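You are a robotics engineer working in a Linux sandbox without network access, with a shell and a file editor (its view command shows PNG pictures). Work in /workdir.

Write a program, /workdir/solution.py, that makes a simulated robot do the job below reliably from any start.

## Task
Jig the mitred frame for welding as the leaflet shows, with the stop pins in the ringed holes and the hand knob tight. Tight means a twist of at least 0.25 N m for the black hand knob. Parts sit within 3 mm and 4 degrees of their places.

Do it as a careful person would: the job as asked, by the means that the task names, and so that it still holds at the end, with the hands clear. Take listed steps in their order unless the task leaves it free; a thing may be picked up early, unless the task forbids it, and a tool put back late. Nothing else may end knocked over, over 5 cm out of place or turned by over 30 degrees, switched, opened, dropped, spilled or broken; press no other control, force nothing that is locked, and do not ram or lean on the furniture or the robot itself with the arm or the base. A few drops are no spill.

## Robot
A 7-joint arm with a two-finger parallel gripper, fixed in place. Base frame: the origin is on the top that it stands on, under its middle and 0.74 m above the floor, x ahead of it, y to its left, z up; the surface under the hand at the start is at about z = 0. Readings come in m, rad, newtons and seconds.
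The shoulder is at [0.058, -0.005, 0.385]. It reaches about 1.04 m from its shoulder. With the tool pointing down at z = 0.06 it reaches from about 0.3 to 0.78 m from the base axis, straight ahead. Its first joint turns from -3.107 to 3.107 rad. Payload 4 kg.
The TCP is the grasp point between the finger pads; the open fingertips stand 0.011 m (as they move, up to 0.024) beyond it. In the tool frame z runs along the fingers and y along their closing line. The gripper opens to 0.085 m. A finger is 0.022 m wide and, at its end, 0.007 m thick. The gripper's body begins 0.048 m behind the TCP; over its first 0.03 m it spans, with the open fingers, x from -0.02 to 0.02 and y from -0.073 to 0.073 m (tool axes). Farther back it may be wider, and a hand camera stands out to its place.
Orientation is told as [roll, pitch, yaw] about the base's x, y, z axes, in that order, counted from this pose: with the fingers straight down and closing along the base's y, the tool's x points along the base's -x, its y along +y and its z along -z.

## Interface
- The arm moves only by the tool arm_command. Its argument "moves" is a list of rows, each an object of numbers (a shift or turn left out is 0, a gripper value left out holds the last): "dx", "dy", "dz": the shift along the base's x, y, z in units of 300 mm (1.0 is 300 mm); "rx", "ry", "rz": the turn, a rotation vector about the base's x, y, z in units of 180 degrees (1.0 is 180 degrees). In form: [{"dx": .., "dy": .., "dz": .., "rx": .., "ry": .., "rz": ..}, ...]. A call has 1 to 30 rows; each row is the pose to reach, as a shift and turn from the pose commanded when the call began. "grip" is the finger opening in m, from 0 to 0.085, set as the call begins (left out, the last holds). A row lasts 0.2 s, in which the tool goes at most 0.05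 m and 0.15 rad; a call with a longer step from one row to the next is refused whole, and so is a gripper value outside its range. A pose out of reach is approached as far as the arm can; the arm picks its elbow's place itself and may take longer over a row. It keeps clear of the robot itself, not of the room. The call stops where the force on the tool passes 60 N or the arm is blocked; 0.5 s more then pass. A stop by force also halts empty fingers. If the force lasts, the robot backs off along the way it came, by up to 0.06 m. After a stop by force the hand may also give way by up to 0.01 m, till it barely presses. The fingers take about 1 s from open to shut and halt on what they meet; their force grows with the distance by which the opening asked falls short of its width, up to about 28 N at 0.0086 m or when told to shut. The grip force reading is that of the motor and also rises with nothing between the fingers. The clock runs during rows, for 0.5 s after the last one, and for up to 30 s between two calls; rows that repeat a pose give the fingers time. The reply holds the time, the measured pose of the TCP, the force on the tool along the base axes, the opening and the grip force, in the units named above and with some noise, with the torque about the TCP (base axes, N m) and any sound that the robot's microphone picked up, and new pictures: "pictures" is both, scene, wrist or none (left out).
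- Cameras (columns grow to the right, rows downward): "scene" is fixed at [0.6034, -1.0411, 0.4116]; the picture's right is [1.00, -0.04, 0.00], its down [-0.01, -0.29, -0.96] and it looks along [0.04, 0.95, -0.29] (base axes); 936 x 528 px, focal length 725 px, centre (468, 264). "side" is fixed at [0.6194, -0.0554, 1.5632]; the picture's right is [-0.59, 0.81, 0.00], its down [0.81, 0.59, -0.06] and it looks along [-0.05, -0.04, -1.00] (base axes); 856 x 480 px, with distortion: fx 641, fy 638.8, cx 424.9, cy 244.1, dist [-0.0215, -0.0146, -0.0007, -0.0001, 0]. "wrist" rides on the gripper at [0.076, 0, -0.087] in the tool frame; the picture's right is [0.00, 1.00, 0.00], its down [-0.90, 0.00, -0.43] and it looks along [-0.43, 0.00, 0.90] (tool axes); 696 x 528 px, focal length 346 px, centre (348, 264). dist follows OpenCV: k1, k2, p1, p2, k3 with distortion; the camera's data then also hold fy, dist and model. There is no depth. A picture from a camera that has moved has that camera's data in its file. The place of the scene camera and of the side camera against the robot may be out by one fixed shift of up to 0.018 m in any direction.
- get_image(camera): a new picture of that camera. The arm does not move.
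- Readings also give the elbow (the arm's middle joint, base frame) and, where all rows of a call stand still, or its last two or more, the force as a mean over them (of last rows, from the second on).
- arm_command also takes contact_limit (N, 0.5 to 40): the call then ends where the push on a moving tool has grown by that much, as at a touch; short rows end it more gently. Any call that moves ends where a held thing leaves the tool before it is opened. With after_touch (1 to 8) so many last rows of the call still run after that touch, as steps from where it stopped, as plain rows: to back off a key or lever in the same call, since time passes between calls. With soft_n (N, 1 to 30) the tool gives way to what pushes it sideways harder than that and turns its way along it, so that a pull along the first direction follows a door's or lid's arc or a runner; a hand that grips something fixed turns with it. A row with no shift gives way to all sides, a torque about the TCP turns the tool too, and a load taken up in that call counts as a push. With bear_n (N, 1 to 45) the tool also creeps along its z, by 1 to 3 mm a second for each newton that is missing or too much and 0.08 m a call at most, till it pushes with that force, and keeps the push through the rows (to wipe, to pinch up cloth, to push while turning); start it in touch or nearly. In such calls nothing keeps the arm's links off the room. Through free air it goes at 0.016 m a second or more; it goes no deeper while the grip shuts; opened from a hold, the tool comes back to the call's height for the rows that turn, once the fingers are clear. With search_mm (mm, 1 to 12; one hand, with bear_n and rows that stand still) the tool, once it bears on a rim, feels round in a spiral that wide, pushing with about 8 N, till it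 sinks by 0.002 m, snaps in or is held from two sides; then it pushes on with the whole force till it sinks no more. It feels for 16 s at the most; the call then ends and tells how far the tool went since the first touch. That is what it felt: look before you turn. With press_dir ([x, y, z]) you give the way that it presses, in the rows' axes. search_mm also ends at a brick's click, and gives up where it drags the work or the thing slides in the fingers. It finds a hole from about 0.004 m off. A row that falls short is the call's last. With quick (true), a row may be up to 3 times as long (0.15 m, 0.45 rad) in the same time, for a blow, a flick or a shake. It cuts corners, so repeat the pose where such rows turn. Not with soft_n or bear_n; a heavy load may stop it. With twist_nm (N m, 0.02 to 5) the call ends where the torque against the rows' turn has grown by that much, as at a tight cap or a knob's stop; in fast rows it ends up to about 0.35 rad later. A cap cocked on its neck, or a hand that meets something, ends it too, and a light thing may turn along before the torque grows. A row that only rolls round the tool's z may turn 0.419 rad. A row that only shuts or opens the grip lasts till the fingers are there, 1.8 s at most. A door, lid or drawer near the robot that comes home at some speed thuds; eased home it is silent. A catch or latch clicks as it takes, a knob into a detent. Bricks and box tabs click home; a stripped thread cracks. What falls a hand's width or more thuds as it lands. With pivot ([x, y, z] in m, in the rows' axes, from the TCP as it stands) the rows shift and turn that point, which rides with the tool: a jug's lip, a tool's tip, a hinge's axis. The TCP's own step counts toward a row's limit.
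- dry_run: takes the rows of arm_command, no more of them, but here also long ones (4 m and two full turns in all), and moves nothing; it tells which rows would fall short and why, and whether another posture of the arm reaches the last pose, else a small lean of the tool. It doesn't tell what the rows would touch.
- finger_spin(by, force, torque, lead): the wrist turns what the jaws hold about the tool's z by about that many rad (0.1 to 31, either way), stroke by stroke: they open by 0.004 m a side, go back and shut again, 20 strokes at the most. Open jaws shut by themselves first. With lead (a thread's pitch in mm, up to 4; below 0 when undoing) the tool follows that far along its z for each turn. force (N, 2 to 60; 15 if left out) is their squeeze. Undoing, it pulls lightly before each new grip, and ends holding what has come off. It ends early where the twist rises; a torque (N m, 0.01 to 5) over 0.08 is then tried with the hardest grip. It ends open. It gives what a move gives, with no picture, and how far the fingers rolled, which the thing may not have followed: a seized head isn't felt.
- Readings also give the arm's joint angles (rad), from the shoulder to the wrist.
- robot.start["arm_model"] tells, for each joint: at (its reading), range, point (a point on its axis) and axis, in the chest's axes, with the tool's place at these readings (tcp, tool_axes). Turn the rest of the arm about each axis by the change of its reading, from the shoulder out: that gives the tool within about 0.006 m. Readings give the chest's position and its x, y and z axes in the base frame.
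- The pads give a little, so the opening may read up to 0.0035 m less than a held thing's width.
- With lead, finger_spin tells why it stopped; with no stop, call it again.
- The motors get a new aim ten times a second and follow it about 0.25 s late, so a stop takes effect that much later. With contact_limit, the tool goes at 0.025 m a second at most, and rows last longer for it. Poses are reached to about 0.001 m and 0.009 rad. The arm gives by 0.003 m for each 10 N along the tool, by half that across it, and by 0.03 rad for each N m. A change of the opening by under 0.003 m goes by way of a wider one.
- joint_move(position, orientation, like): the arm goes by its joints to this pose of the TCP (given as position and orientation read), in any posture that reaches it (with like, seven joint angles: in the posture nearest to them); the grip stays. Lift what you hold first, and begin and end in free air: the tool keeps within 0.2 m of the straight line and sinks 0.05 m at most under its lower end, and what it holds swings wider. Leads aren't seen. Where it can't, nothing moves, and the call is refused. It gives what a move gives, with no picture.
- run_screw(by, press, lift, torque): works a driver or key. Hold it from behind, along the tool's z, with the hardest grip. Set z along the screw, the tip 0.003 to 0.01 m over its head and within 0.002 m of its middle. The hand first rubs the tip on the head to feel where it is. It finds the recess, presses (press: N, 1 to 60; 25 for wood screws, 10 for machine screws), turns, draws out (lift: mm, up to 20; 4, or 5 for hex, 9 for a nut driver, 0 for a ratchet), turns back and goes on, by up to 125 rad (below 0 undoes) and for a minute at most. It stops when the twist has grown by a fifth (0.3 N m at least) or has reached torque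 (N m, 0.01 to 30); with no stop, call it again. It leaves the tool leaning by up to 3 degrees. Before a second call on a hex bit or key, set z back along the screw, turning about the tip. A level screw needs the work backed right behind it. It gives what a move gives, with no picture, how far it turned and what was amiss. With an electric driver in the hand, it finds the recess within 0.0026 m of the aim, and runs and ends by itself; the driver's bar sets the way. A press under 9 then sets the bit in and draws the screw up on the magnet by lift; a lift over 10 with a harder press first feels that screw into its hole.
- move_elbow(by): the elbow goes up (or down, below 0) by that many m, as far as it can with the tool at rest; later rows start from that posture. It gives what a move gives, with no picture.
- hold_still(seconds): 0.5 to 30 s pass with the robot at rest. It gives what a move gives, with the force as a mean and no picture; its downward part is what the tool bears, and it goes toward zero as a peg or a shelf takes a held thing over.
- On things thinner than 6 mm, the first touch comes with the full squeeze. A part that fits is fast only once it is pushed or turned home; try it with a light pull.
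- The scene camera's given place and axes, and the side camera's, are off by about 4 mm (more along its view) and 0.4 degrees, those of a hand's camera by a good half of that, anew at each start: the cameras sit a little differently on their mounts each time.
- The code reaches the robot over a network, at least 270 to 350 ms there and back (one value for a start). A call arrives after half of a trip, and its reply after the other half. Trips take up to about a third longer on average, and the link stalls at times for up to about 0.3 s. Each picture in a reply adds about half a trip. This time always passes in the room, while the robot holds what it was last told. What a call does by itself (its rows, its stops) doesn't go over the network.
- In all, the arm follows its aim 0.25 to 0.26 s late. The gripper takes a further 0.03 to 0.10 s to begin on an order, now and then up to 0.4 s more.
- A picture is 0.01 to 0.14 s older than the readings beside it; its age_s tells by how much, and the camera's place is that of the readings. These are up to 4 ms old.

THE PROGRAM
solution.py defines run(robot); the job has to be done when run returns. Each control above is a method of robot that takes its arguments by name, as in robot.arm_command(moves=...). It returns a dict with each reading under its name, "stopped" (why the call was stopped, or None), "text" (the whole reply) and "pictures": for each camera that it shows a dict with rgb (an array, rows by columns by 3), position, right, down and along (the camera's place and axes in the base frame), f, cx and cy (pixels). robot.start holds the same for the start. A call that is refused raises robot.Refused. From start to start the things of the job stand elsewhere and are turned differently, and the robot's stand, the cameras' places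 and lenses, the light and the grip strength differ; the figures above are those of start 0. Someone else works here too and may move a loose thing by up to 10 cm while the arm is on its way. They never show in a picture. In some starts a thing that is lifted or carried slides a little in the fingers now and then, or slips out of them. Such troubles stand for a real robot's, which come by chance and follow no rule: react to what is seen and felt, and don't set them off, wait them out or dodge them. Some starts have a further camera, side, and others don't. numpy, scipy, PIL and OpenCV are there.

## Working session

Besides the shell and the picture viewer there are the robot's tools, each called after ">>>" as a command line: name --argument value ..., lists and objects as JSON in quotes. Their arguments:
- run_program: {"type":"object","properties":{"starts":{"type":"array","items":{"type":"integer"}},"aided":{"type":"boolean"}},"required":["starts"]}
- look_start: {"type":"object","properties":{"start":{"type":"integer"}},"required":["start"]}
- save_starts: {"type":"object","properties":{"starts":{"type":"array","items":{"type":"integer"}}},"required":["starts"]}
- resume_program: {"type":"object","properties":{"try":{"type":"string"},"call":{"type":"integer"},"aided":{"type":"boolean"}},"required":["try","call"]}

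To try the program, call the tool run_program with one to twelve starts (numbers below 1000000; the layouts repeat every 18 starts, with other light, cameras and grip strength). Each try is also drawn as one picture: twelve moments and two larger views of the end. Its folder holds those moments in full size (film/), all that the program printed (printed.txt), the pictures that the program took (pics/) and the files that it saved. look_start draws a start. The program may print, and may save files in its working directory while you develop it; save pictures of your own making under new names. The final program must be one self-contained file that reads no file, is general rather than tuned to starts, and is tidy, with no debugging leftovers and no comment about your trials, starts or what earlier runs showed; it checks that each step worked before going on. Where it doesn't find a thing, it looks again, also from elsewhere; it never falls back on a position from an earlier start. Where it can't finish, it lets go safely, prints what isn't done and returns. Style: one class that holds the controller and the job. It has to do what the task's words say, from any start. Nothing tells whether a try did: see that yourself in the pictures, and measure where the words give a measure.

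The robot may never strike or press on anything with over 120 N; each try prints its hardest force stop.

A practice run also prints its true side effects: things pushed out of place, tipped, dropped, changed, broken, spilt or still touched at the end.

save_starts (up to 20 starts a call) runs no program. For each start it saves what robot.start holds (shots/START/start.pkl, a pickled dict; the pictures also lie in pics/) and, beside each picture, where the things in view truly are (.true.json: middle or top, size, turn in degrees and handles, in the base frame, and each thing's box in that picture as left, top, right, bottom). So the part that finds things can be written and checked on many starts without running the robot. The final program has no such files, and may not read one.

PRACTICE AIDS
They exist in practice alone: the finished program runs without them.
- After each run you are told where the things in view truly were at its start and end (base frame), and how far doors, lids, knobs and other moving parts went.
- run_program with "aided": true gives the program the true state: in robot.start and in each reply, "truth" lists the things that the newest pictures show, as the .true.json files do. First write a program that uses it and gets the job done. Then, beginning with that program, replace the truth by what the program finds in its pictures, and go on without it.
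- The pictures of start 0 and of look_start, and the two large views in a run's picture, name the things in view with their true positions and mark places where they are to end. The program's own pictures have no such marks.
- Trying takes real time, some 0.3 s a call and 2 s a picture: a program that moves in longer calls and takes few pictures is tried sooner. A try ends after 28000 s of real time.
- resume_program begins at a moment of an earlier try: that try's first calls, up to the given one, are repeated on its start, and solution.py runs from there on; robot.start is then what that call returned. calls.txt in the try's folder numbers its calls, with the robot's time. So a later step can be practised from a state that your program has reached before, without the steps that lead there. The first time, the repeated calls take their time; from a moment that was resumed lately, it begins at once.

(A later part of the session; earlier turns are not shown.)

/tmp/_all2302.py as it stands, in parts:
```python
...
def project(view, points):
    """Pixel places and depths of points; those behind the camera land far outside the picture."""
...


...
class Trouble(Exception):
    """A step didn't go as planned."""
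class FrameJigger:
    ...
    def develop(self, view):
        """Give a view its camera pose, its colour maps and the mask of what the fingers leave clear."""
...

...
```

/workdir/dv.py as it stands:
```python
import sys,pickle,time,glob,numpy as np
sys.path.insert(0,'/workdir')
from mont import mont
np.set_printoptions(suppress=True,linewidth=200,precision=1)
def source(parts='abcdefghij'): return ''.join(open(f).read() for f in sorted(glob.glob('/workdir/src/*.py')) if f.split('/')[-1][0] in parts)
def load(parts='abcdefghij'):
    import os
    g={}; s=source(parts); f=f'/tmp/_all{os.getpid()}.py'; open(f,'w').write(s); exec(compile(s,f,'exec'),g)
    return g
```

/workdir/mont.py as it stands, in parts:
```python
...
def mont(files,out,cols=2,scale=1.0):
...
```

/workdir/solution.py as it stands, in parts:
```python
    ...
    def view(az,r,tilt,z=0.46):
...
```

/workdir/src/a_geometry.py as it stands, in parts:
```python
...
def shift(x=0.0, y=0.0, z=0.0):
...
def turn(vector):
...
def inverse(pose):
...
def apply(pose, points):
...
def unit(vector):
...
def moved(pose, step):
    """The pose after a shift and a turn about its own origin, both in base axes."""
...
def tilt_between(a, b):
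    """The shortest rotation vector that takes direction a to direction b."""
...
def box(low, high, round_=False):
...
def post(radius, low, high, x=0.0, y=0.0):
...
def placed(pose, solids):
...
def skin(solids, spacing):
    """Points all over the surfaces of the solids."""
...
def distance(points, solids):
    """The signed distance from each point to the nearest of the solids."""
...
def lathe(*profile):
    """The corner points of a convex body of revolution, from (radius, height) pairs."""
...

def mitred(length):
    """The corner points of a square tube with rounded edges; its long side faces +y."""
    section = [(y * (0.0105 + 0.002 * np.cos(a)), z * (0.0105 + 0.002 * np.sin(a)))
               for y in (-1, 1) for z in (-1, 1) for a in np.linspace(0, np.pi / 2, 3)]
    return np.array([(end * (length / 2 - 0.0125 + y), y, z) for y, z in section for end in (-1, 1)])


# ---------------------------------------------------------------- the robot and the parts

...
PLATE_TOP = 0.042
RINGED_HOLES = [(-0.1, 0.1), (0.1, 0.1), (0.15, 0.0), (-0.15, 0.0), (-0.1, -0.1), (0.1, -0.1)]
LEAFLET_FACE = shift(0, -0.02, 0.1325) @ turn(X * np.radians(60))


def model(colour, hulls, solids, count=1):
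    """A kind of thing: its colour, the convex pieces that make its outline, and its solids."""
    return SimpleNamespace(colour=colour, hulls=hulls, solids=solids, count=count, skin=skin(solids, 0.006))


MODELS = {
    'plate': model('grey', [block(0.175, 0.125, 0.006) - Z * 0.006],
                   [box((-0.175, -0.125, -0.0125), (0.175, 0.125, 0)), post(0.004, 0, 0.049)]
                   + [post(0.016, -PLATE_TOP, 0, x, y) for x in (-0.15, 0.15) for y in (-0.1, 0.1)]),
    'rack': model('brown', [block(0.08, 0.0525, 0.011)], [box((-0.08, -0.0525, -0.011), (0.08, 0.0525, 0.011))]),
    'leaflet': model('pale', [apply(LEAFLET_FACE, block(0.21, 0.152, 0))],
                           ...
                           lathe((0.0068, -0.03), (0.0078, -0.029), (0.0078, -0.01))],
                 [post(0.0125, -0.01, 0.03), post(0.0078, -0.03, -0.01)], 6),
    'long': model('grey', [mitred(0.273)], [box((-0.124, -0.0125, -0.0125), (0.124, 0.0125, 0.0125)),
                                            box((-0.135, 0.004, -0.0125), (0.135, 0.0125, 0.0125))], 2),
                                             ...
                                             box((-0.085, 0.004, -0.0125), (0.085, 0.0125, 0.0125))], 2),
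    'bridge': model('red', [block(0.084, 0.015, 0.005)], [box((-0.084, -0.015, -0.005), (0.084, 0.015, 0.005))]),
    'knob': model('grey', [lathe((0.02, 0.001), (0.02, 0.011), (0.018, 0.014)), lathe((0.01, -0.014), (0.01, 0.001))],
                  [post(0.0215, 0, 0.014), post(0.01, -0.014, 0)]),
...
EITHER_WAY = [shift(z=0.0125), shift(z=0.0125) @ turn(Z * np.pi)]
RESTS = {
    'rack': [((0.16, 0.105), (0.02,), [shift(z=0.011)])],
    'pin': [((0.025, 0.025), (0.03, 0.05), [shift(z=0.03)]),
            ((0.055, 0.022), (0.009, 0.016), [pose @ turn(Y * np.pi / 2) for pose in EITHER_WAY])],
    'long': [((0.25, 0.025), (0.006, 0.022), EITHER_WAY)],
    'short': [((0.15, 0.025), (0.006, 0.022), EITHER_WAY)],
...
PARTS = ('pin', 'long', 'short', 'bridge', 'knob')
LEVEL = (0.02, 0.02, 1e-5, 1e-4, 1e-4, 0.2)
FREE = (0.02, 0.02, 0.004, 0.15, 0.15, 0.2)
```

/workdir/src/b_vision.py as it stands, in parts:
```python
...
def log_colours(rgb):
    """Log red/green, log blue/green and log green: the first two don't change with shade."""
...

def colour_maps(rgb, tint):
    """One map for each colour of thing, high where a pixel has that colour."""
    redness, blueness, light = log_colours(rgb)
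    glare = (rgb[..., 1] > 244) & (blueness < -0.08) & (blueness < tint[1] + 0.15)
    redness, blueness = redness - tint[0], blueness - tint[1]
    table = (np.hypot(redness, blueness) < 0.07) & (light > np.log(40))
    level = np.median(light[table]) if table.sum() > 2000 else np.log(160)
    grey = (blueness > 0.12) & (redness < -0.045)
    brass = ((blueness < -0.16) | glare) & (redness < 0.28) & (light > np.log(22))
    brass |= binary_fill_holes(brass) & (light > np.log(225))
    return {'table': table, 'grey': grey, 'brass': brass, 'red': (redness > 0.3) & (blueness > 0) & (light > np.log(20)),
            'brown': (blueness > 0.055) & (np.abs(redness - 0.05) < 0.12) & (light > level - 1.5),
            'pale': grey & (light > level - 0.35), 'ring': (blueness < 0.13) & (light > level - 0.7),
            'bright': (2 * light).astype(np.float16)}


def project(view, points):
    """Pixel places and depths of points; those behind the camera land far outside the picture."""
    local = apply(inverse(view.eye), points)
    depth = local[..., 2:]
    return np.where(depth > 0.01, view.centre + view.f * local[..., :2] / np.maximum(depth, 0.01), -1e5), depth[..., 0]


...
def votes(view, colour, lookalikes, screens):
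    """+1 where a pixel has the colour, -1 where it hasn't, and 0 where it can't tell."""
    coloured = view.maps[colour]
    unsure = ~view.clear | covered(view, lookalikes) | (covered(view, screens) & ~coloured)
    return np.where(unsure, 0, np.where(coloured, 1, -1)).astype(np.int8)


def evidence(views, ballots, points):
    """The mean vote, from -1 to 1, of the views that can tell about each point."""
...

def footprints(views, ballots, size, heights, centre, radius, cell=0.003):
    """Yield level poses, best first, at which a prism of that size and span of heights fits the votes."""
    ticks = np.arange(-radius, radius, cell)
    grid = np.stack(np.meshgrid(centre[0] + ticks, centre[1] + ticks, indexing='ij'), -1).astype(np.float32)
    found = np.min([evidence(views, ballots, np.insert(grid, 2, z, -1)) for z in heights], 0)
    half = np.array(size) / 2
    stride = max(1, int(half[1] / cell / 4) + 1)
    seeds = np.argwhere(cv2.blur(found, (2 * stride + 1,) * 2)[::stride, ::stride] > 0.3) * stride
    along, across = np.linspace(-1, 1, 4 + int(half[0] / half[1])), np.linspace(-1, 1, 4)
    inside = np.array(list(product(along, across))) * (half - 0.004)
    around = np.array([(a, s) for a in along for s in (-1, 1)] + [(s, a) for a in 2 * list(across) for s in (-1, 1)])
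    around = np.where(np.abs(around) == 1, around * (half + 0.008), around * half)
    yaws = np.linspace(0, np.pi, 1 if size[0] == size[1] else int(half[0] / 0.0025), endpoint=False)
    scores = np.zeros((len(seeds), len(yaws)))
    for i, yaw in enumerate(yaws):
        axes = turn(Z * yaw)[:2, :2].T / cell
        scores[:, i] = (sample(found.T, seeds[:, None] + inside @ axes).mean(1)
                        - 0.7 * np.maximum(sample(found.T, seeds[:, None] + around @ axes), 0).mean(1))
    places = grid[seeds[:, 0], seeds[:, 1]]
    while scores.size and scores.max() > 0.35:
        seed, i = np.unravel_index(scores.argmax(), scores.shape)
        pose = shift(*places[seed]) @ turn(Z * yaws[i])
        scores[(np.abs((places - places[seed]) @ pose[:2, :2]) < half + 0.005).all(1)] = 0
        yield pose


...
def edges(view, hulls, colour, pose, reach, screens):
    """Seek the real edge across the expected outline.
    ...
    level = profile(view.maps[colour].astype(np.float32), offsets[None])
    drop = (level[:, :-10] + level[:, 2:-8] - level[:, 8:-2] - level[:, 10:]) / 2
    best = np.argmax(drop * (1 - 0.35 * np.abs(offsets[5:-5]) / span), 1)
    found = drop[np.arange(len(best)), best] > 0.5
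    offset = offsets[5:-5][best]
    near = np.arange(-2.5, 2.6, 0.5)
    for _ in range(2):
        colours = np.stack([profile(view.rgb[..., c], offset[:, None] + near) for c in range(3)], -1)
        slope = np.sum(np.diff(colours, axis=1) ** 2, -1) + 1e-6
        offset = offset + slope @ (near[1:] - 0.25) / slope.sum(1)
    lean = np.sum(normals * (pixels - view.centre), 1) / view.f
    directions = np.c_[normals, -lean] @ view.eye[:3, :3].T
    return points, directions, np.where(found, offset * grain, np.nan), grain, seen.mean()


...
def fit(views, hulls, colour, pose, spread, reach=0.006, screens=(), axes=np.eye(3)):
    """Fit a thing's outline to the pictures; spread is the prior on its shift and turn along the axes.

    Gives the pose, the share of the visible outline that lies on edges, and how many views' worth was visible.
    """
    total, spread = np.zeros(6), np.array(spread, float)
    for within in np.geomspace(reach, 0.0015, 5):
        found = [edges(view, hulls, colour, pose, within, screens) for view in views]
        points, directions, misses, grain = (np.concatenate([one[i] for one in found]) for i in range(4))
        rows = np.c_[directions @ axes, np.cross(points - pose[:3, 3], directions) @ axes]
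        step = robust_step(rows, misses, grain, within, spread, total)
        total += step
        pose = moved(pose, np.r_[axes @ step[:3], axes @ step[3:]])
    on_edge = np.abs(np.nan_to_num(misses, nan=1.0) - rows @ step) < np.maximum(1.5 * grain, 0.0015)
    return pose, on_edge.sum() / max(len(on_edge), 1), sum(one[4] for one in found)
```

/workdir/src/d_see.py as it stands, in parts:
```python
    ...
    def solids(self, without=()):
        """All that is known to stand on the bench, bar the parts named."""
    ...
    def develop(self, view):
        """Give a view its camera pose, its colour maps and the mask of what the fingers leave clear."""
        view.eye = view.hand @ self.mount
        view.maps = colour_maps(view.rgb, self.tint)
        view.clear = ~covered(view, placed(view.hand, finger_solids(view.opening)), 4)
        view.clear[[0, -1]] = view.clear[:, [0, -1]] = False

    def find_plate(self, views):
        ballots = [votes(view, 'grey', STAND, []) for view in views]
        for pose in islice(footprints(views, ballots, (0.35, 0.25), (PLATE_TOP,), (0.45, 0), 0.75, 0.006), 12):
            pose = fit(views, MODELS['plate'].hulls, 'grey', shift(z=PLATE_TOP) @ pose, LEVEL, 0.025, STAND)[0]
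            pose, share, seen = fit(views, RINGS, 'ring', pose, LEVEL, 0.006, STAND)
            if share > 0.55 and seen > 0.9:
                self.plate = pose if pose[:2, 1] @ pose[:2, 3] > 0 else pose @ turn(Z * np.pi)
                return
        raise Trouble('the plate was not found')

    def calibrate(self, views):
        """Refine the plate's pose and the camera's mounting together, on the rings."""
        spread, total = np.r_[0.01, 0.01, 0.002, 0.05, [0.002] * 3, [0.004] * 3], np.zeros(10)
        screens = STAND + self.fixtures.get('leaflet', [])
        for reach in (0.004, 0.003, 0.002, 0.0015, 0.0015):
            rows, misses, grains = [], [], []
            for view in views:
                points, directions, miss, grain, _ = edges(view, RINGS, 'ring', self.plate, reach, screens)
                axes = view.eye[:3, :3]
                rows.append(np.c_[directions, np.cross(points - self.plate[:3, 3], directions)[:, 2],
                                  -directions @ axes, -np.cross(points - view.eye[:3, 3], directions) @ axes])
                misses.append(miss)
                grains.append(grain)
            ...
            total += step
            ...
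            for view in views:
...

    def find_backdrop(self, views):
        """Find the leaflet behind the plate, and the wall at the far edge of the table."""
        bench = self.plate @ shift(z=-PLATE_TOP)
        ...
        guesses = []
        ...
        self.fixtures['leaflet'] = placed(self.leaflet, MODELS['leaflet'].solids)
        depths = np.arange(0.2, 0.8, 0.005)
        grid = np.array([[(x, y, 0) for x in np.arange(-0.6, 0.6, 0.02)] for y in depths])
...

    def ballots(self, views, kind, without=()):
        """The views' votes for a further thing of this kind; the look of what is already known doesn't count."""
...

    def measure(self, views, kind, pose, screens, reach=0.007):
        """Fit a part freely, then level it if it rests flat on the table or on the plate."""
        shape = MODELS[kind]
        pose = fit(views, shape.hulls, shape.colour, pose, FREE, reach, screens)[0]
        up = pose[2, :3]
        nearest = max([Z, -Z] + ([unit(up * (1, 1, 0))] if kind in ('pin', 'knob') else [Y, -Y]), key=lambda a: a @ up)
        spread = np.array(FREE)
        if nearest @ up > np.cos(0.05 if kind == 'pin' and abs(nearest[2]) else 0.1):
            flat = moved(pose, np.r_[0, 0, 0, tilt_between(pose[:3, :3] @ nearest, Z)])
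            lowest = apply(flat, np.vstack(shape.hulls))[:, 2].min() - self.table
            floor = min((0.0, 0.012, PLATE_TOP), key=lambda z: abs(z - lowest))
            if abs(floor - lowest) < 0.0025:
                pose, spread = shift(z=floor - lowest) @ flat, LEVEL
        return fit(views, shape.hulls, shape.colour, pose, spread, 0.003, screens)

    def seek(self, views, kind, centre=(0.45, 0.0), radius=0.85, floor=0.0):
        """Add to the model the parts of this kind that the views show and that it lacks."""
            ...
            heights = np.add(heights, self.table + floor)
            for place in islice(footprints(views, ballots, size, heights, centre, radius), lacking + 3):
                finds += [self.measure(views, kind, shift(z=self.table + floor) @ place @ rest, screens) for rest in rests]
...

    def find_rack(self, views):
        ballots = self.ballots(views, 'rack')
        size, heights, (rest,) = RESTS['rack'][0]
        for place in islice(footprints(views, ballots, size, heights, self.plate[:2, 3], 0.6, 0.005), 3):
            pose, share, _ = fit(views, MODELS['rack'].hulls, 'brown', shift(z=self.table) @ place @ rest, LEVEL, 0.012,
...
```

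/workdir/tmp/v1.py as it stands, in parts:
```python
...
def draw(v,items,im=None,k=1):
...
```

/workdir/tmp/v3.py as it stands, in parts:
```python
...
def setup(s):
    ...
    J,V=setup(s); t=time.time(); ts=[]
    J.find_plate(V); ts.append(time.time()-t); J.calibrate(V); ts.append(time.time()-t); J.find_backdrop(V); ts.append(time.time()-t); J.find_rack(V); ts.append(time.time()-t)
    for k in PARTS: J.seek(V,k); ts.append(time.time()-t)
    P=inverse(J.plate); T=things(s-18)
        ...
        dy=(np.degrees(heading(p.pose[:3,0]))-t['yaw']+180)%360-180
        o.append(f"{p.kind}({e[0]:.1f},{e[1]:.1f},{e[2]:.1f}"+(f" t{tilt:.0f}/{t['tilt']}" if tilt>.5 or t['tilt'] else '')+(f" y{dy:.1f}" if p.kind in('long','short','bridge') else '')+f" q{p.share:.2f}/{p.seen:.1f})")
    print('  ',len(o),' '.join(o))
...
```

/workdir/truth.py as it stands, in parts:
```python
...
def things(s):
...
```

```bash
cd /workdir; python3 - <<'E'
s=open('src/b_vision.py').read()
s=s.replace('''    table = (np.hypot(redness, blueness) < 0.07) & (light > np.log(40))
    level = np.median(light[table]) if table.sum() > 2000 else np.log(160)
''','''    table = (np.hypot(redness, blueness) < 0.07) & (light > np.log(60))
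    level = np.median(light[table]) if table.sum() > 2000 else np.log(160)
''')
s=s.replace('''def footprints(views, ballots, size, heights, centre, radius, cell=0.003):
    """Yield level poses, best first, at which a prism of that size and span of heights fits the votes."""
    ticks = np.arange(-radius, radius, cell)
    grid = np.stack(np.meshgrid(centre[0] + ticks, centre[1] + ticks, indexing='ij'), -1).astype(np.float32)
    found = np.min([evidence(views, ballots, np.insert(grid, 2, z, -1)) for z in heights], 0)
''','''def ring_centres(view, height):
    """Where the yellow rings in a view lie, if they lie at that height."""
    contours, links = cv2.findContours(view.maps['brass'].astype(np.uint8), cv2.RETR_CCOMP, cv2.CHAIN_APPROX_NONE)
    centres = []
    for contour, link in zip(contours, links[0] if contours else ()):
        if link[2] >= 0:
            rays = np.c_[(contour[:, 0] - view.centre) / view.f, np.ones(len(contour))] @ view.eye[:3, :3].T
            rim = view.eye[:2, 3] + rays[:, :2] * (height - view.eye[2, 3]) / rays[:, 2:]
            if np.abs(np.hypot(*(rim - rim.mean(0)).T) - 0.0165).max() < 0.004:
                centres.append(rim.mean(0))
    return centres


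def lattice(low, high, cell):
    """A grid of level places, indexed by x and then y."""
    return np.stack(np.meshgrid(*(np.arange(a, b, cell) for a, b in zip(low, high)), indexing='ij'), -1)


def inset(polygon, places):
    """How far inside a convex polygon the places lie."""
    outward = unit((np.roll(polygon, -1, 0) - polygon)[:, ::-1] * (1, -1))
    return np.min(np.sum(polygon * outward, 1) - places[..., :2] @ outward.T, -1)


def footprints(views, ballots, size, heights, area, cell=0.003):
    """Yield level poses in the area, best first, at which a prism of that size and span of heights fits the votes."""
    grid = lattice(area.min(0) - size[0] / 2, area.max(0) + size[0] / 2, cell)
    found = np.min([evidence(views, ballots, np.insert(grid, 2, z, -1)) for z in heights], 0)
''')
s=s.replace('''> 0.3) * stride
''','''> 0.3) * stride
    seeds = seeds[inset(area, grid[seeds[:, 0], seeds[:, 1]]) > 0]
''')
s=s.replace('''    on_edge = np.abs(np.nan_to_num(misses, nan=1.0) - rows @ step) < np.maximum(1.5 * grain, 0.0015)
''','''    on_edge = 1 / (1 + ((np.nan_to_num(misses, nan=1.0) - rows @ step) / np.maximum(1.5 * grain, 0.0012)) ** 4)
''')
open('src/b_vision.py','w').write(s)
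s=open('src/d_see.py').read()
a=s.index('    def find_plate'); b=s.index('    def calibrate')
s=s[:a]+'''    def find_plate(self, views):
        """Match the pattern of the ringed holes to the rings in the views."""
        centres = np.reshape([centre for view in views for centre in ring_centres(view, PLATE_TOP)], (-1, 2))
        best = 3.0
        for yaw in np.radians(np.arange(0, 180, 1.5) if len(centres) else []):
            pattern = RINGED_HOLES @ turn(Z * yaw)[:2, :2].T
            places = (centres[:, None] - pattern).reshape(-1, 2)
            misses = np.linalg.norm((places[:, None] + pattern)[:, :, None] - centres, axis=-1).min(-1)
            scores = np.exp(-(misses / 0.008) ** 2).sum(1)
            if scores.max() > best:
                best, pose = scores.max(), shift(*places[scores.argmax()], PLATE_TOP) @ turn(Z * yaw)
                self.plate = pose if pose[:2, 1] @ pose[:2, 3] > 0 else pose @ turn(Z * np.pi)
        if self.plate is None:
            raise Trouble('the plate was not found')

'''+s[b:]
a=s.index('        depths = np.arange'); b=s.index('    def ballots')
s=s[:a]+'''
    def find_bench(self, views):
        """Outline the table top. A wall rises from its edge behind the leaflet."""
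        grid = np.insert(lattice((-0.3, -1.2), (1.3, 1.2), 0.01), 2, self.table, -1)
        ballots = [votes(view, 'table', [], self.solids()) for view in views]
        wood = cv2.morphologyEx(np.uint8(evidence(views, ballots, grid) > 0.3), cv2.MORPH_OPEN, np.ones((3, 3)))
        bench = self.plate @ shift(z=-PLATE_TOP)
        under = distance(grid, placed(bench, [box((-0.25, -0.2, -0.01), (0.25, 0.2, 0.01))])) < 0
        labels = cv2.connectedComponents(wood | under)[1]
        top = grid[labels == labels[under][0]]
        self.bench = cv2.convexHull(np.float32(top[:, :2]))[:, 0]
        wall = apply(inverse(bench), top)[:, 1].max() - 0.01
        self.fixtures['wall'] = placed(bench, [box((-1.5, wall, 0), (1.5, wall + 0.3, 1.2))])

'''+s[b:]
s=s.replace('''    def find_backdrop(self, views):
        """Find the leaflet behind the plate, and the wall at the far edge of the table."""''','''    def find_leaflet(self, views):
        """Find the leaflet, which leans behind the plate.""\"''')
a=s.index('    def measure'); b=s.index('    def seek')
s=s[:a]+'''    def measure(self, views, kind, pose, screens, reach=0.007):
        """Fit a part as lying flat on what is under it, unless a free fit suits the pictures clearly better."""
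        shape = MODELS[kind]
        free = fit(views, shape.hulls, shape.colour, pose, FREE, reach, screens)
        up = free[0][2, :3]
        nearest = max([Z, -Z] + ([unit(up * (1, 1, 0))] if kind == 'pin' else []), key=lambda axis: axis @ up)
        flat = moved(free[0], np.r_[0, 0, 0, tilt_between(free[0][:3, :3] @ nearest, Z)])
        lowest = apply(flat, np.vstack(shape.hulls))[:, 2].min() - self.table
        floor = min(shape.floors, key=lambda z: abs(z - lowest))
        flat = fit(views, shape.hulls, shape.colour, shift(z=floor - lowest) @ flat, LEVEL, 0.004, screens)
        return free if free[1] > flat[1] + shape.doubt else flat

'''+s[b:]
s=s.replace("def seek(self, views, kind, centre=(0.45, 0.0), radius=0.85, floor=0.0):","def seek(self, views, kind, floor=0.0):")
s=s.replace("footprints(views, ballots, size, heights, centre, radius)","footprints(views, ballots, size, heights, self.bench)")
s=s.replace("heights, self.plate[:2, 3], 0.6, 0.005)","heights, self.bench, 0.005)")
open('src/d_see.py','w').write(s)
s=open('src/a_geometry.py').read()
s=s.replace('''def model(colour, hulls, solids, count=1):
    """A kind of thing: its colour, the convex pieces that make its outline, and its solids."""
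    return SimpleNamespace(colour=colour, hulls=hulls, solids=solids, count=count, skin=skin(solids, 0.006))''','''def model(colour, hulls, solids, count=1, floors=(0.0, PLATE_TOP), doubt=0.2):
    """A kind of thing: its colour, the convex pieces of its outline, its solids and the heights it may stand at.

    doubt is how much better a tilted pose has to fit the pictures than a level one before it is believed.
    """
    return SimpleNamespace(colour=colour, hulls=hulls, solids=solids, skin=skin(solids, 0.006), count=count,
                           floors=floors, doubt=doubt)''')
s=s.replace("post(0.0078, -0.03, -0.01)], 6)","post(0.0078, -0.03, -0.01)], 6, (0.0, 0.004, 0.022, PLATE_TOP), 0.06)")
s=s.replace("[box((-0.084, -0.015, -0.005), (0.084, 0.015, 0.005))]),","[box((-0.084, -0.015, -0.005), (0.084, 0.015, 0.005))],\n                    floors=(0.0, 0.012, PLATE_TOP, PLATE_TOP + 0.025)),")
s=s.replace("RINGED_HOLES = [(-0.1, 0.1), (0.1, 0.1), (0.15, 0.0), (-0.15, 0.0), (-0.1, -0.1), (0.1, -0.1)]","RINGED_HOLES = np.array([(-0.1, 0.1), (0.1, 0.1), (0.15, 0.0), (-0.15, 0.0), (-0.1, -0.1), (0.1, -0.1)])")
s=s.replace("LEAFLET_FACE = shift(0, -0.02, 0.1325)","LEAFLET_FACE = shift(0, -0.021, 0.1325)")
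open('src/a_geometry.py','w').write(s)
E
sed -i 's/J.find_backdrop(V);/J.find_leaflet(V); J.find_bench(V);/' tmp/v3.py
python3 tmp/v3.py 18 19 20 21 22 23 24 25 26
```

```text
18 plate [456.    2.5  41.6] -45.0 mount [ 1.5  2.  -4.2  3.5 -1.6  2.1] wall 0.44361381832339875 [0.1 0.2 0.9 1.  3.1 4.3 5.7 6.6 7. ]
  leaflet [  1.8 242.4] -42.9 (array([ -2.1,  -0.2, 133.4]), -43.0) rack (array([-297.6,   60.9]), np.float64(-179.9))
   11 pin(0.5,-1.3,-1.8 t1/0 q0.88/3.1) pin(0.2,-1.6,-0.4 q0.84/4.8) pin(0.6,-1.6,-0.4 q0.84/3.0) pin(0.0,-1.3,-0.4 q0.83/3.0) pin(-0.8,-1.4,0.1 t90/90 q0.80/3.0) pin(1.7,-3.3,-2.3 t13/23 q0.73/3.3) long(-0.5,-0.9,-0.9 y0.1 q0.96/2.0) long(120.3,294.1,-0.9 y-172.6 q0.84/1.3) short(253.1,-61.4,-0.9 y39.5 q0.60/2.5) short(-1.6,-2.4,-0.9 y0.4 q0.47/4.3) bridge(-1.9,-1.1,-0.9 t21/0 y-178.4 q0.94/2.0)
19 plate [455.9   2.4  42.1] -45.01 mount [ 1.2 -0.7 -2.9  1.1  2.2  0.2] wall 0.4437522417517241 [0.1 0.2 0.8 0.9 2.6 3.8 4.8 5.7 5.9]
  leaflet [102.3 288.8] -43.4 [] rack (array([-297.6,   61. ]), np.float64(-180.0))
   11 pin(-0.1,-1.5,0.1 q0.89/6.0) pin(0.1,-0.9,-0.2 t3/0 q0.86/2.0) pin(-0.2,-1.6,0.1 q0.85/3.5) pin(-0.2,-1.7,0.1 q0.83/4.4) pin(-0.1,-1.7,0.1 q0.80/5.4) pin(0.4,-1.8,0.1 q0.80/3.4) long(-0.7,-1.3,-0.4 y-0.4 q0.90/2.0) long(0.4,-0.1,-1.2 t10/0 y-0.4 q0.89/2.4) short(-1.5,-1.8,-0.4 y-0.9 q0.77/2.1) short(-1.1,0.4,-0.4 y0.1 q0.63/4.2) bridge(-1.4,-1.8,0.3 t20/0 y-178.8 q0.93/2.0)
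20 plate [455.3   3.6  41.9] -44.99 mount [-1.1  0.5 -2.4 -1.1  0.4  3.7] wall 0.4434540966675281 [0.1 0.3 1.  1.1 4.  4.9 5.8 6.7 6.9]
  leaflet [ -2.3 312.4] -51.7 (array([  0.4,   0.3, 133.1]), -52.0) rack (array([-297.9,   61.1]), np.float64(-179.9))
   11 pin(-0.6,-0.3,-0.1 q0.90/3.0) pin(-0.3,0.1,-0.1 q0.87/2.2) pin(-1.1,-0.4,-0.1 q0.85/4.7) pin(-1.1,0.1,-0.1 q0.82/3.0) pin(-1.1,-1.6,-0.1 q0.82/2.9) pin(-1.0,-0.2,-1.5 t7/7 q0.76/3.6) long(0.4,0.8,-1.7 t9/0 y-0.6 q0.88/2.3) long(-1.0,1.4,-0.6 y-0.4 q0.53/2.0) short(-0.8,-1.8,-0.6 y-0.3 q0.74/4.0) short(-1.0,2.1,-0.6 y-0.1 q0.60/3.6) bridge(-3.4,-0.6,-0.1 t20/0 y-178.4 q0.94/2.1)
21 plate [383.5  74.3  42.6] -45.01 mount [-1.3 -1.4  0.9 -3.6 -3.1  1.3] wall 0.44424035316219646 [0.1 0.2 0.8 0.9 2.3 3.3 4.2 5.1 5.3]
  leaflet [  6.5 333.8] -46.8 (array([  1. ,   1.6, 132.4]), -47.0) rack (array([-298.8,   61. ]), np.float64(-179.7))
   11 pin(-2.5,-0.3,0.6 q0.87/5.2) pin(-1.1,-0.3,0.6 q0.86/2.3) pin(-1.4,-0.4,0.6 q0.82/3.0) pin(-1.7,-0.2,0.6 q0.79/4.2) pin(-1.7,-0.8,0.6 q0.79/2.9) pin(-2.1,-0.2,0.6 q0.74/2.7) long(-1.8,3.1,0.1 y0.3 q0.66/3.0) long(-1.6,1.6,0.1 y-0.5 q0.45/2.0) short(-0.7,0.5,0.1 y-0.2 q0.61/4.3) short(-5.0,0.3,0.1 y0.2 q0.52/3.8) bridge(-3.4,-1.5,1.3 t20/0 y-179.9 q0.93/2.0)
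22 plate [325.3 278.9  41.9] -90.01 mount [ 0.   1.4 -2.1 -5.   0.1  1.4] wall 0.4446574469557466 [0.1 0.2 0.9 1.  2.8 3.7 4.6 5.2 5.4]
  leaflet [ 48.2 317.4] -92.0 (array([ -0.3,  -0.7, 133.1]), -92.0) rack (array([-298.3,   58.2]), np.float64(180.0))
   11 pin(0.0,-1.2,-0.1 q0.94/2.0) pin(0.7,-0.9,-0.1 q0.92/2.1) pin(0.1,-1.4,-0.1 q0.89/6.0) pin(0.8,-0.7,-0.1 q0.87/3.1) pin(0.8,-0.3,-0.1 q0.88/1.3) pin(0.9,-2.1,-0.1 q0.83/2.8) long(0.1,-0.4,-0.6 y-0.0 q0.74/2.4) long(-1.8,-1.5,-0.6 y-0.4 q0.61/3.2) short(0.4,-1.2,-0.6 y0.1 q0.80/4.0) short(-1.7,0.6,-0.6 y0.4 q0.61/2.5) bridge(0.4,0.8,-0.1 y180.0 q0.73/1.5)
23 plate [313.8  73.5  42.1] -45.09 mount [-0.1  0.1  0.  -0.5 -0.8 -0.2] wall 0.4452664160521288 [0.  0.2 0.9 1.1 3.5 4.5 5.5 6.2 6.5]
  leaflet [ 87.9 308.6] -40.6 (array([ -0.8,   0.4, 132.9]), -40.0) rack (array([-297.4,   57.9]), np.float64(-180.0))
   11 pin(0.5,-1.4,0.1 q0.96/3.3) pin(0.7,-0.6,0.4 t4/0 q0.94/4.3) pin(-0.1,-1.4,0.1 q0.93/3.0) pin(0.1,-1.0,0.1 q0.87/3.0) pin(-0.2,-0.4,0.1 q0.85/2.0) pin(-0.5,-0.6,-2.2 t90/90 q0.80/1.5) long(-1.0,-0.6,-0.4 y0.0 q0.83/2.4) long(-1.4,-0.1,-0.4 y0.5 q0.65/4.1) short(-0.6,1.1,-0.4 y1.8 q0.60/4.2) short(-0.7,-4.6,-0.4 y-0.4 q0.47/4.0) bridge(-3.0,-2.7,-0.9 t20/0 y-179.7 q0.94/1.7)
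24 plate [385.7  74.2  42.2] -45.0 mount [-0.3  0.4  0.9  1.1  1.9  1.7] wall 0.4426055245450021 [0.1 0.2 0.9 1.  2.8 3.7 4.7 5.4 5.8]
  leaflet [ 56.9 264.4] -45.1 (array([ -0. ,   0.1, 132.8]), -45.0) rack (array([-297.5,   60.7]), np.float64(-179.8))
   12 pin(0.6,0.3,0.3 t4/0 q0.96/2.0) pin(1.4,-1.4,1.0 t3/0 q0.95/3.9) pin(1.4,0.0,-0.3 t90/90 q0.93/2.3) pin(0.8,-0.3,0.2 q0.91/4.0) pin(1.0,-0.3,0.2 q0.84/2.9) pin(0.9,-0.3,0.2 q0.82/3.0) long(-1.1,0.8,-0.3 y0.3 q0.70/2.4) long(-0.6,1.5,-0.3 y0.4 q0.62/3.1) short(-0.7,1.1,-0.3 y0.0 q0.69/3.5) short(-1.0,-0.5,-0.3 y-0.4 q0.65/6.1) bridge(-1.3,-1.5,1.1 t22/0 y-179.4 q0.93/2.0) knob(0.6,-0.3,0.2 q0.74/3.1)
25 plate [ 274.3 -269.5   42.6] -89.99 mount [ 0.2  0.6 -0.6 -0.4  1.4 -0.5] wall 0.4357603383607459 [0.1 0.2 1.1 1.2 3.  3.9 4.7 5.3 5.5]
  leaflet [ 39.2 296.5] -86.2 (array([ -1.6,   0.2, 132.4]), -86.0) rack (array([-295. ,   57.9]), np.float64(180.0))
   11 pin(-0.8,0.7,0.6 q0.89/4.0) pin(-1.1,0.2,0.6 q0.85/4.0) pin(-1.5,0.4,0.6 q0.85/4.0) pin(-1.1,0.2,1.1 t90/90 q0.82/3.3) pin(-0.5,0.9,0.6 q0.81/4.0) pin(-0.6,-0.3,0.6 q0.75/3.7) long(0.3,1.2,-0.9 t13/0 y0.1 q0.86/1.2) long(-0.3,2.4,0.1 y-0.0 q0.69/1.7) short(0.5,1.8,0.1 y0.7 q0.83/2.3) short(-1.8,1.7,0.1 y0.4 q0.65/2.0) bridge(-3.2,0.2,-8.7 t10/0 y179.0 q0.67/1.5)
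26 plate [325.8 181.3  42.6] -90.0 mount [-3.  -0.   0.9 -4.2 -3.7 -0.7] wall 0.4341630395395911 [0.1 0.2 0.9 1.  3.1 4.1 4.9 5.7 5.9]
  leaflet [ 18.5 312.7] -93.8 (array([  1.8,  -0.4, 132.4]), -94.0) rack (array([-297.5,   58.1]), np.float64(-179.9))
   11 pin(0.3,1.3,0.6 q0.95/2.0) pin(-0.3,1.4,0.6 q0.91/5.0) pin(0.8,1.4,0.6 q0.90/2.7) pin(0.4,1.3,0.6 q0.85/3.0) pin(1.9,0.6,0.6 q0.83/2.2) pin(1.0,0.4,0.6 q0.76/2.6) long(0.9,1.5,0.1 y-0.1 q0.62/3.8) long(-1.4,0.4,0.1 y0.8 q0.53/2.7) short(1.0,3.0,0.1 y0.0 q0.51/4.0) short(1.2,3.5,0.1 y-1.3 q0.46/2.1) bridge(-0.2,2.5,3.1 t23/0 y-179.8 q0.87/2.7)
```

```bash
cd /workdir; cat > tmp/v5.py <<'E'
from v3 import *
def world(s):
    J,V=setup(s); J.plate,J.mount,J.fixtures,J.parts,J.leaflet=pickle.load(open(f'tmp/world{s}.pkl','rb'))
    for v in V: J.develop(v)
    return J,V
def crop(v,hulls,pose,colour,k=4,w=60,h=40):
    c=project(v,pose[:3,3])[0]
    if not(0<c[0]<696 and 0<c[1]<400): return []
    out=[]
    for base in (cv2.resize((255*(v.rgb[...,::-1]/255.)**.7).astype(np.uint8),None,fx=k,fy=k,interpolation=cv2.INTER_CUBIC),cv2.resize(np.dstack([v.maps[colour]*150]*3).astype(np.uint8),None,fx=k,fy=k,interpolation=0)):
        im=draw(v,[(hulls,pose,(0,255,0))],base,k); im=cv2.copyMakeBorder(im,h*k,h*k,w*k,w*k,0); x,y=(c*k).astype(int)
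        out.append(im[y:y+2*h*k,x:x+2*w*k])
    return [np.vstack(out)]
if __name__=='__main__':
  ims=[]
  for s,name,kind,n in ((21,'bridge','bridge',2),(21,'knob','knob',2),(21,'short','short',2),(26,'short','short',2)):
    J,V=world(s); t=[t for t in things(s-18) if name in t['name']][0]
    pose=shift(*t['centre'])@turn(Z*np.radians(t['yaw'])); pose[2,3]-=0.0005*(kind=='short'); pose[:2,3]+={21:(-0.0017,-0.0003),26:(0.0005,0.0013)}[s]
    ims+=sum([crop(v,MODELS[kind].hulls,pose,MODELS[kind].colour,3,75,45) for v in V],[])[:n]
  mont(ims,'tmp/m.jpg',4,1)
E
python3 tmp/v5.py
```

```text
(no output)
```

View /workdir/tmp/m.jpg

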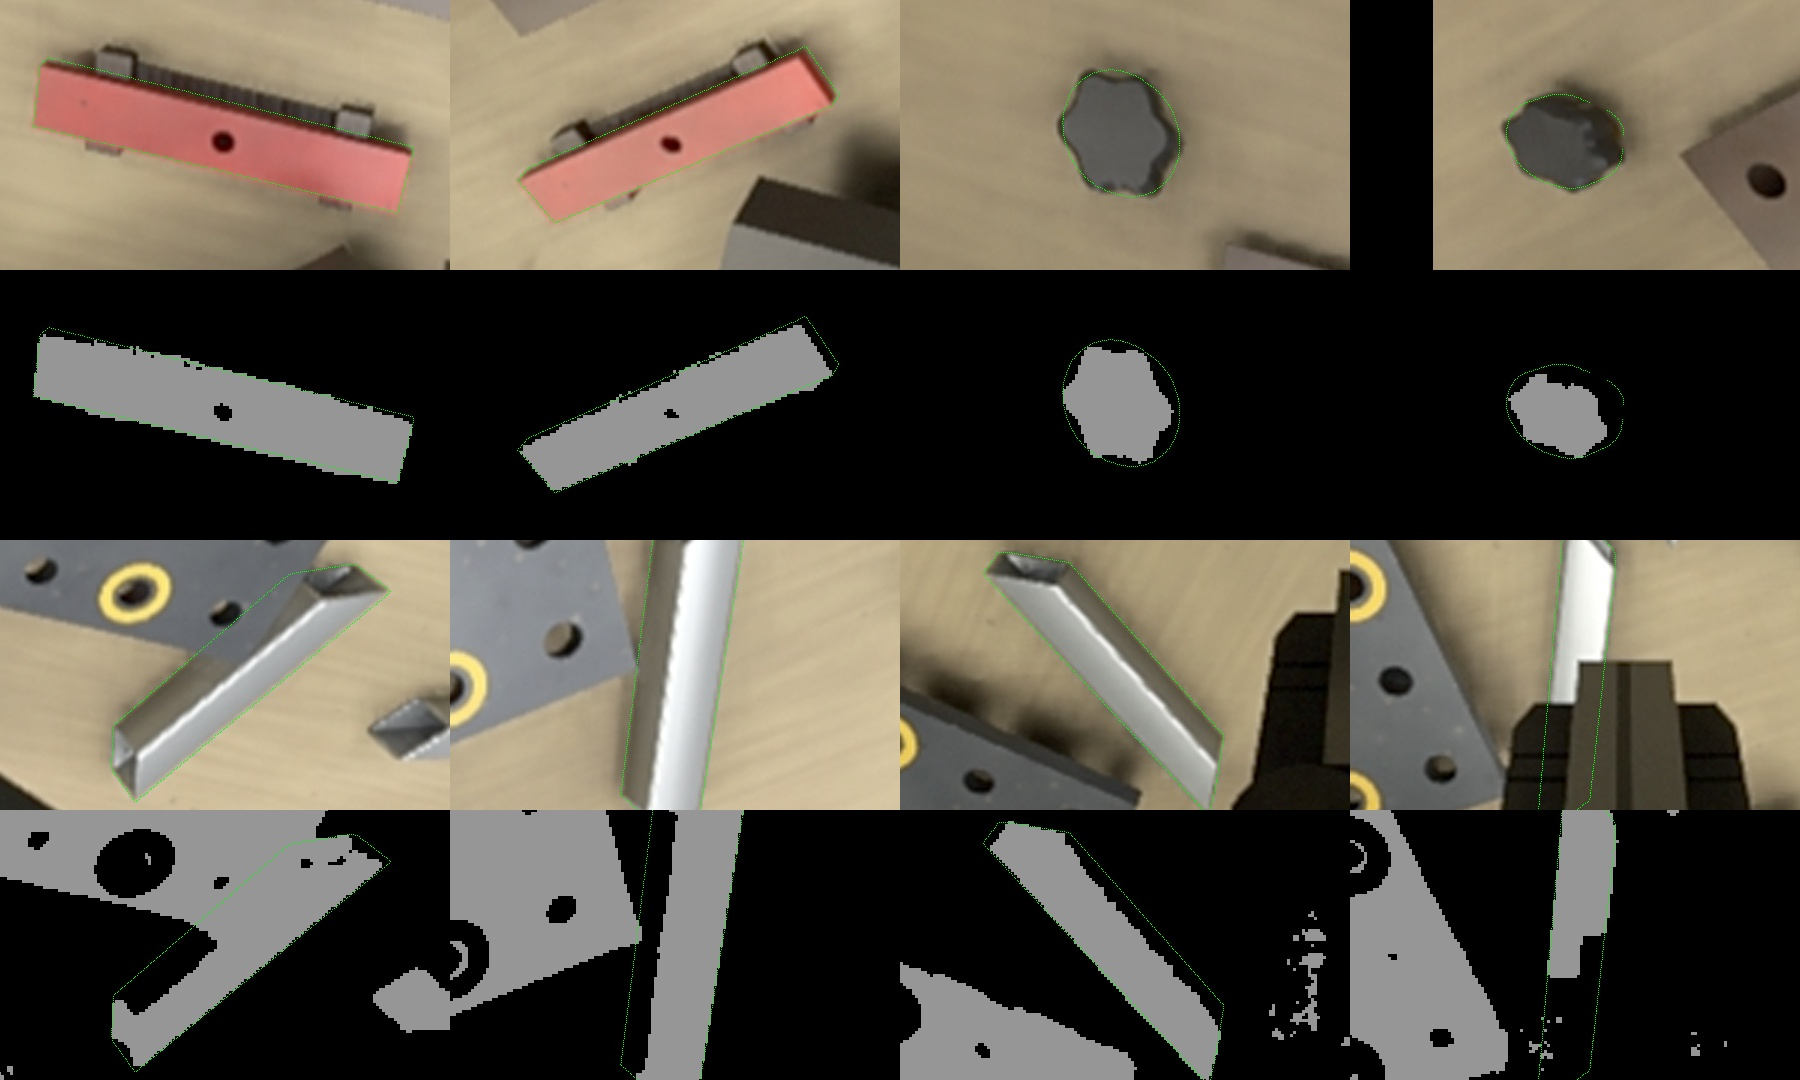

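```bash
cd /workdir; python3 - <<'E'
s=open('src/b_vision.py').read()
a=s.index('def colour_maps'); b=s.index('def project')
s=s[:a]+'''def colour_maps(rgb, tint):
    """For each colour of thing a mask of its pixels, and a map that falls off at its edges."""
    redness, blueness, light = log_colours(rgb)
    glare = (rgb[..., 1] > 244) & (blueness < min(-0.08, tint[1] + 0.15))
    lit, white = light > np.log(22), light > np.log(225)
    redness, blueness = redness - tint[0], blueness - tint[1]
    table = (np.hypot(redness, blueness) < 0.07) & (light > np.log(60))
    light = light - (np.median(light[table]) if table.sum() > 2000 else np.log(160))
    grey = (blueness > 0.12) & (redness < -0.045)
    brass = ((blueness < -0.16) | glare) & (redness < 0.28) & lit
    masks = {'table': table, 'brass': brass | (binary_fill_holes(brass) & white), 'steel': grey & (light > -0.7),
             'black': (grey & (light < 0.1)) | (light < -1.1), 'pale': grey & (light > -0.35),
             'red': (redness > 0.33) & (blueness > -0.3) & lit, 'ring': (blueness < 0.13) & (light > -0.7),
             'brown': (blueness > 0.055) & (np.abs(redness - 0.05) < 0.12) & (light > -1.5)}
    greyness = np.clip(blueness / 0.25, 0, 1)
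    return masks, dict(masks, steel=np.float16(greyness + 1.5 * light), black=np.float16(greyness - 1.2 * light))


'''+s[b:]
s=s.replace("coloured = view.maps[colour]","coloured = view.masks[colour]").replace("view.maps['brass'].astype","view.masks['brass'].astype")
s=s.replace('''        slope = np.sum(np.diff(colours, axis=1) ** 2, -1) + 1e-6
''','''        change = unit(colours[:, -3:].sum(1) - colours[:, :3].sum(1))
        slope = np.maximum(np.sum(np.diff(colours, axis=1) * change[:, None], -1), 1e-3) ** 2
''')
open('src/b_vision.py','w').write(s)
s=open('src/d_see.py').read()
s=s.replace("view.maps = colour_maps","view.masks, view.maps = colour_maps")
s=s.replace("lowest = apply(flat, np.vstack(shape.hulls))","lowest = apply(flat, shape.skin)")
a=s.index('    def ballots'); b=s.index('    def measure')
s=s[:a]+'''    def ballots(self, views, colour, without=()):
        """The views' votes for a further thing of this colour; the look of what is already known doesn't count."""
        screens = [solid for name, solids in self.fixtures.items() if name != 'wall' for solid in solids]
        lookalikes = {'brass': placed(self.plate, [post(0.017, -0.001, 0, *hole) for hole in RINGED_HOLES]),
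                      'red': []}.get(colour, screens) + self.fixtures['leaflet']
        for part in self.parts:
            if not any(part is other for other in without):
                shape = MODELS[part.kind]
                alike = shape.colour == colour or colour == 'black'
                (lookalikes if alike else screens).extend(placed(part.pose, shape.solids))
        return [votes(view, colour, lookalikes, screens) for view in views]

'''+s[b:]
a=s.index('    def seek'); b=s.index('    def find_rack')
s=s[:a]+'''    def lacking(self, kind):
        return MODELS[kind].count - sum(part.kind == kind for part in self.parts)

    def seek(self, views, floor=0.0):
        """Add to the model the parts that the views show and that it lacks."""
        height = self.table + floor
        for colour in ('brass', 'steel', 'red', 'black'):
            kinds = [kind for kind in PARTS if MODELS[kind].colour == colour and self.lacking(kind)]
            if not kinds:
                continue
            ballots, screens, finds = self.ballots(views, colour), self.solids(), []
            for kind, (size, heights, rests) in ((kind, way) for kind in kinds for way in RESTS[kind]):
                places = footprints(views, ballots, size, np.add(heights, height), self.bench)
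                for place, rest in product(islice(places, self.lacking(kind) + 3), rests):
                    pose, share, _ = self.measure(views, kind, shift(z=height) @ place @ rest, screens)
                    finds.append((share * evidence(views, ballots, apply(pose, MODELS[kind].core)).mean(), kind, pose))
            for merit, kind, pose in sorted(finds, key=lambda find: -find[0]):
                core = apply(pose, MODELS[kind].core)
                if (self.lacking(kind) and merit > 0.35 and np.mean(distance(core, self.solids()) < 0.001) < 0.15
                        and evidence(views, ballots, core).mean() > 0.5):
                    self.parts.append(SimpleNamespace(kind=kind, pose=pose, slot=None, share=merit, seen=0))
                    ballots = self.ballots(views, colour)

'''+s[b:]
s=s.replace("self.ballots(views, 'rack')","self.ballots(views, 'brown')")
open('src/d_see.py','w').write(s)
s=open('src/a_geometry.py').read()
a=s.index('def mitred'); b=s.index('# ---------------------------------------------------------------- the robot')
s=s[:a]+'''def mitred(length):
    """The top face of a tube, whose long side faces +y. Its other faces mirror the table and show poorly."""
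    return np.array([(end * (length / 2 - 0.0125 + y), y, 0.0122) for y in (-0.012, 0.012) for end in (-1, 1)])


'''+s[b:]
s=s.replace("model('grey', [mitred","model('steel', [mitred").replace("'knob': model('grey', [lathe((0.02, 0.001), (0.02, 0.011), (0.018, 0.014)), lathe((0.01, -0.014), (0.01, 0.001))],","'knob': model('black', [lathe((0.019, 0.001), (0.0198, 0.004), (0.0198, 0.011), (0.018, 0.014))],")
s=s.replace('''    return SimpleNamespace(colour=colour, hulls=hulls, solids=solids, skin=skin(solids, 0.006), count=count,
                           floors=floors, doubt=doubt)''','''    core = np.linspace(hulls[0].mean(0), hulls[0], 10)[1:-1].reshape(-1, 3)
    return SimpleNamespace(colour=colour, hulls=hulls, solids=solids, skin=skin(solids, 0.006), core=core,
                           count=count, floors=floors, doubt=doubt)''')
s=s.replace("(0.006, 0.022), EITHER_WAY","(0.0245,), EITHER_WAY")
open('src/a_geometry.py','w').write(s)
E
sed -i 's/for v in V: v.maps=.*$//' tmp/v1.py
sed -i 's/for k in PARTS: J.seek(V,k); ts/J.seek(V); ts/; s/^    print(s,.plate.*/    print(s,np.array(ts))/; s/^    print(.  leaflet.*$//; s/\/{p.seen:.1f}//' tmp/v3.py
python3 tmp/v3.py 18 19 20 21 22 23 24 25 26
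```

```text
18 [0.1 0.2 1.  1.1 8.5]
   11 pin(0.2,-1.6,-0.4 q0.92) pin(0.5,-1.4,-0.4 q0.89) pin(-0.1,-1.1,-0.4 q0.88) pin(0.3,-0.9,-0.2 t90/90 q0.86) pin(0.3,-1.3,-1.9 q0.82) pin(1.9,-3.2,-2.4 t14/23 q0.73) long(-1.7,0.5,-3.5 t12/0 y0.3 q0.97) long(-0.5,-1.1,-0.9 y0.1 q0.97) short(-0.9,-2.3,-0.9 y0.4 q0.87) short(-2.2,-0.7,-0.9 y-1.2 q0.69) bridge(-1.2,-1.1,0.5 t23/0 y-179.6 q0.93)
19 [0.1 0.3 1.1 1.2 8.5]
   11 pin(-0.2,-1.7,0.1 q0.94) pin(-0.1,-1.5,0.1 q0.93) pin(-0.1,-1.5,0.1 q0.91) pin(-0.5,-0.7,-1.0 t2/0 q0.91) pin(-0.1,-1.6,0.1 q0.83) pin(0.5,-1.9,0.1 q0.79) long(-2.0,0.6,-2.8 t14/0 y-0.3 q0.97) short(-2.7,0.2,-0.5 t13/0 y0.6 q0.97) short(-2.4,-0.1,-1.3 t9/0 y-0.4 q0.92) long(-1.5,-1.9,-0.4 y-0.8 q0.82) bridge(0.6,-1.0,0.1 y-180.0 q0.68)
20 [0.1 0.2 1.  1.1 8.6]
   11 pin(-0.4,-0.6,-0.1 q0.94) pin(-0.6,-0.2,-1.6 t2/0 q0.94) pin(-1.0,0.1,-0.1 q0.91) pin(-1.1,-0.3,-0.1 q0.91) pin(-1.2,-0.8,-0.1 q0.86) pin(-0.2,-2.0,-1.1 t0/7 q0.50) long(-1.1,1.9,-4.4 t13/0 y-0.5 q0.96) short(191.5,-88.6,-2.1 t8/0 y127.1 q0.87) short(-1.6,-0.7,-0.6 y-0.4 q0.86) bridge(-6.0,-3.2,-8.9 t20/0 y-178.3 q0.78) knob(-278.3,309.3,-0.1 q0.39)
21 [0.1 0.2 0.9 1.  7.8]
   11 pin(-1.5,-0.3,0.6 q0.95) pin(-2.5,-0.4,0.6 q0.92) pin(-1.7,-0.3,0.6 q0.91) pin(-1.8,-0.2,0.6 q0.90) pin(-1.2,-0.2,0.6 q0.87) pin(-2.0,-0.4,0.6 q0.81) long(-3.5,0.5,0.1 y0.5 q0.84) long(-3.0,0.1,0.1 y-0.6 q0.83) short(-1.0,-0.2,0.1 y-1.3 q0.73) bridge(-3.2,-1.3,2.1 t21/0 y-179.3 q0.95) knob(-1.2,-1.5,0.6 q0.68)
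22 [0.1 0.3 1.1 1.2 7.7]
   12 pin(0.0,-1.2,-0.1 q0.98) pin(0.1,-1.4,-0.1 q0.95) pin(0.7,-0.7,-0.1 q0.95) pin(0.7,-0.5,-0.1 q0.92) pin(0.7,-0.8,-0.1 q0.82) pin(0.9,-2.2,-0.1 q0.79) short(0.8,-0.2,-0.6 y-0.8 q0.91) long(-0.7,-0.8,-0.6 y-0.7 q0.82) long(-0.0,1.5,-0.6 y0.1 q0.80) short(-0.7,-1.0,-0.6 y-0.5 q0.79) bridge(0.5,-0.7,-0.1 y-180.0 q0.92) knob(0.8,-239.3,-0.1 q0.45)
23 [0.1 0.2 0.9 1.1 8.2]
   11 pin(-0.2,-1.3,0.1 q0.97) pin(0.5,-1.4,0.1 q0.96) pin(0.1,-1.1,0.1 q0.94) pin(0.3,-0.1,0.1 q0.91) pin(-0.2,-0.4,0.1 q0.86) pin(-0.6,-0.3,-0.7 t90/90 q0.82) short(223.0,-87.2,-2.5 t11/0 y11.4 q0.89) long(-2.3,-1.1,-0.4 y0.3 q0.75) short(187.8,-180.7,-0.4 y10.7 q0.72) bridge(-3.0,-2.7,-0.9 t21/0 y179.9 q0.94) knob(1.0,-0.5,0.1 q0.70)
24 [0.1 0.2 1.  1.1 8. ]
   12 pin(0.7,-0.2,0.2 q0.97) pin(0.8,0.2,0.2 q0.94) pin(1.0,0.2,-0.5 t90/90 q0.93) pin(1.5,-1.6,0.2 q0.92) pin(0.9,-0.0,0.2 q0.91) pin(0.9,-0.3,0.2 q0.46) long(-1.7,1.7,-2.2 t13/0 y-0.0 q0.95) long(0.2,0.0,-0.3 y0.3 q0.80) short(-1.3,-1.5,-0.3 y-0.9 q0.73) short(-1.4,-0.9,-0.3 y-1.0 q0.68) bridge(-1.7,-1.8,0.1 t22/0 y-179.7 q0.96) knob(-0.3,-0.6,0.2 q0.71)
25 [0.1 0.2 0.9 1.  6.6]
   11 pin(-0.8,1.0,0.6 q0.97) pin(-1.2,0.1,0.6 q0.91) pin(-1.1,0.3,0.9 t90/90 q0.89) pin(-0.4,0.7,0.6 q0.84) pin(-1.5,0.3,0.6 q0.82) pin(-0.6,-0.0,0.6 q0.50) long(-1.6,1.1,-3.1 t7/0 y-0.5 q0.96) long(-1.3,3.9,-0.4 t10/0 y1.2 q0.93) short(-1.4,1.8,0.1 y0.5 q0.85) bridge(-2.9,0.4,-8.2 t7/0 y179.1 q0.55) knob(-51.9,204.2,0.6 q0.41)
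26 [0.  0.2 1.  1.1 7.6]
   10 pin(0.1,1.1,0.6 q0.95) pin(0.7,1.3,0.6 q0.94) pin(0.2,1.4,0.6 q0.93) pin(-0.1,1.3,0.6 q0.91) pin(1.3,1.1,0.6 q0.81) pin(0.9,0.3,0.6 q0.81) short(-0.1,1.8,0.1 y-0.8 q0.80) long(0.4,1.4,0.1 y-0.2 q0.73) short(-126.4,-146.7,0.1 y-178.2 q0.70) bridge(0.7,1.1,0.6 y-179.9 q0.75)
```

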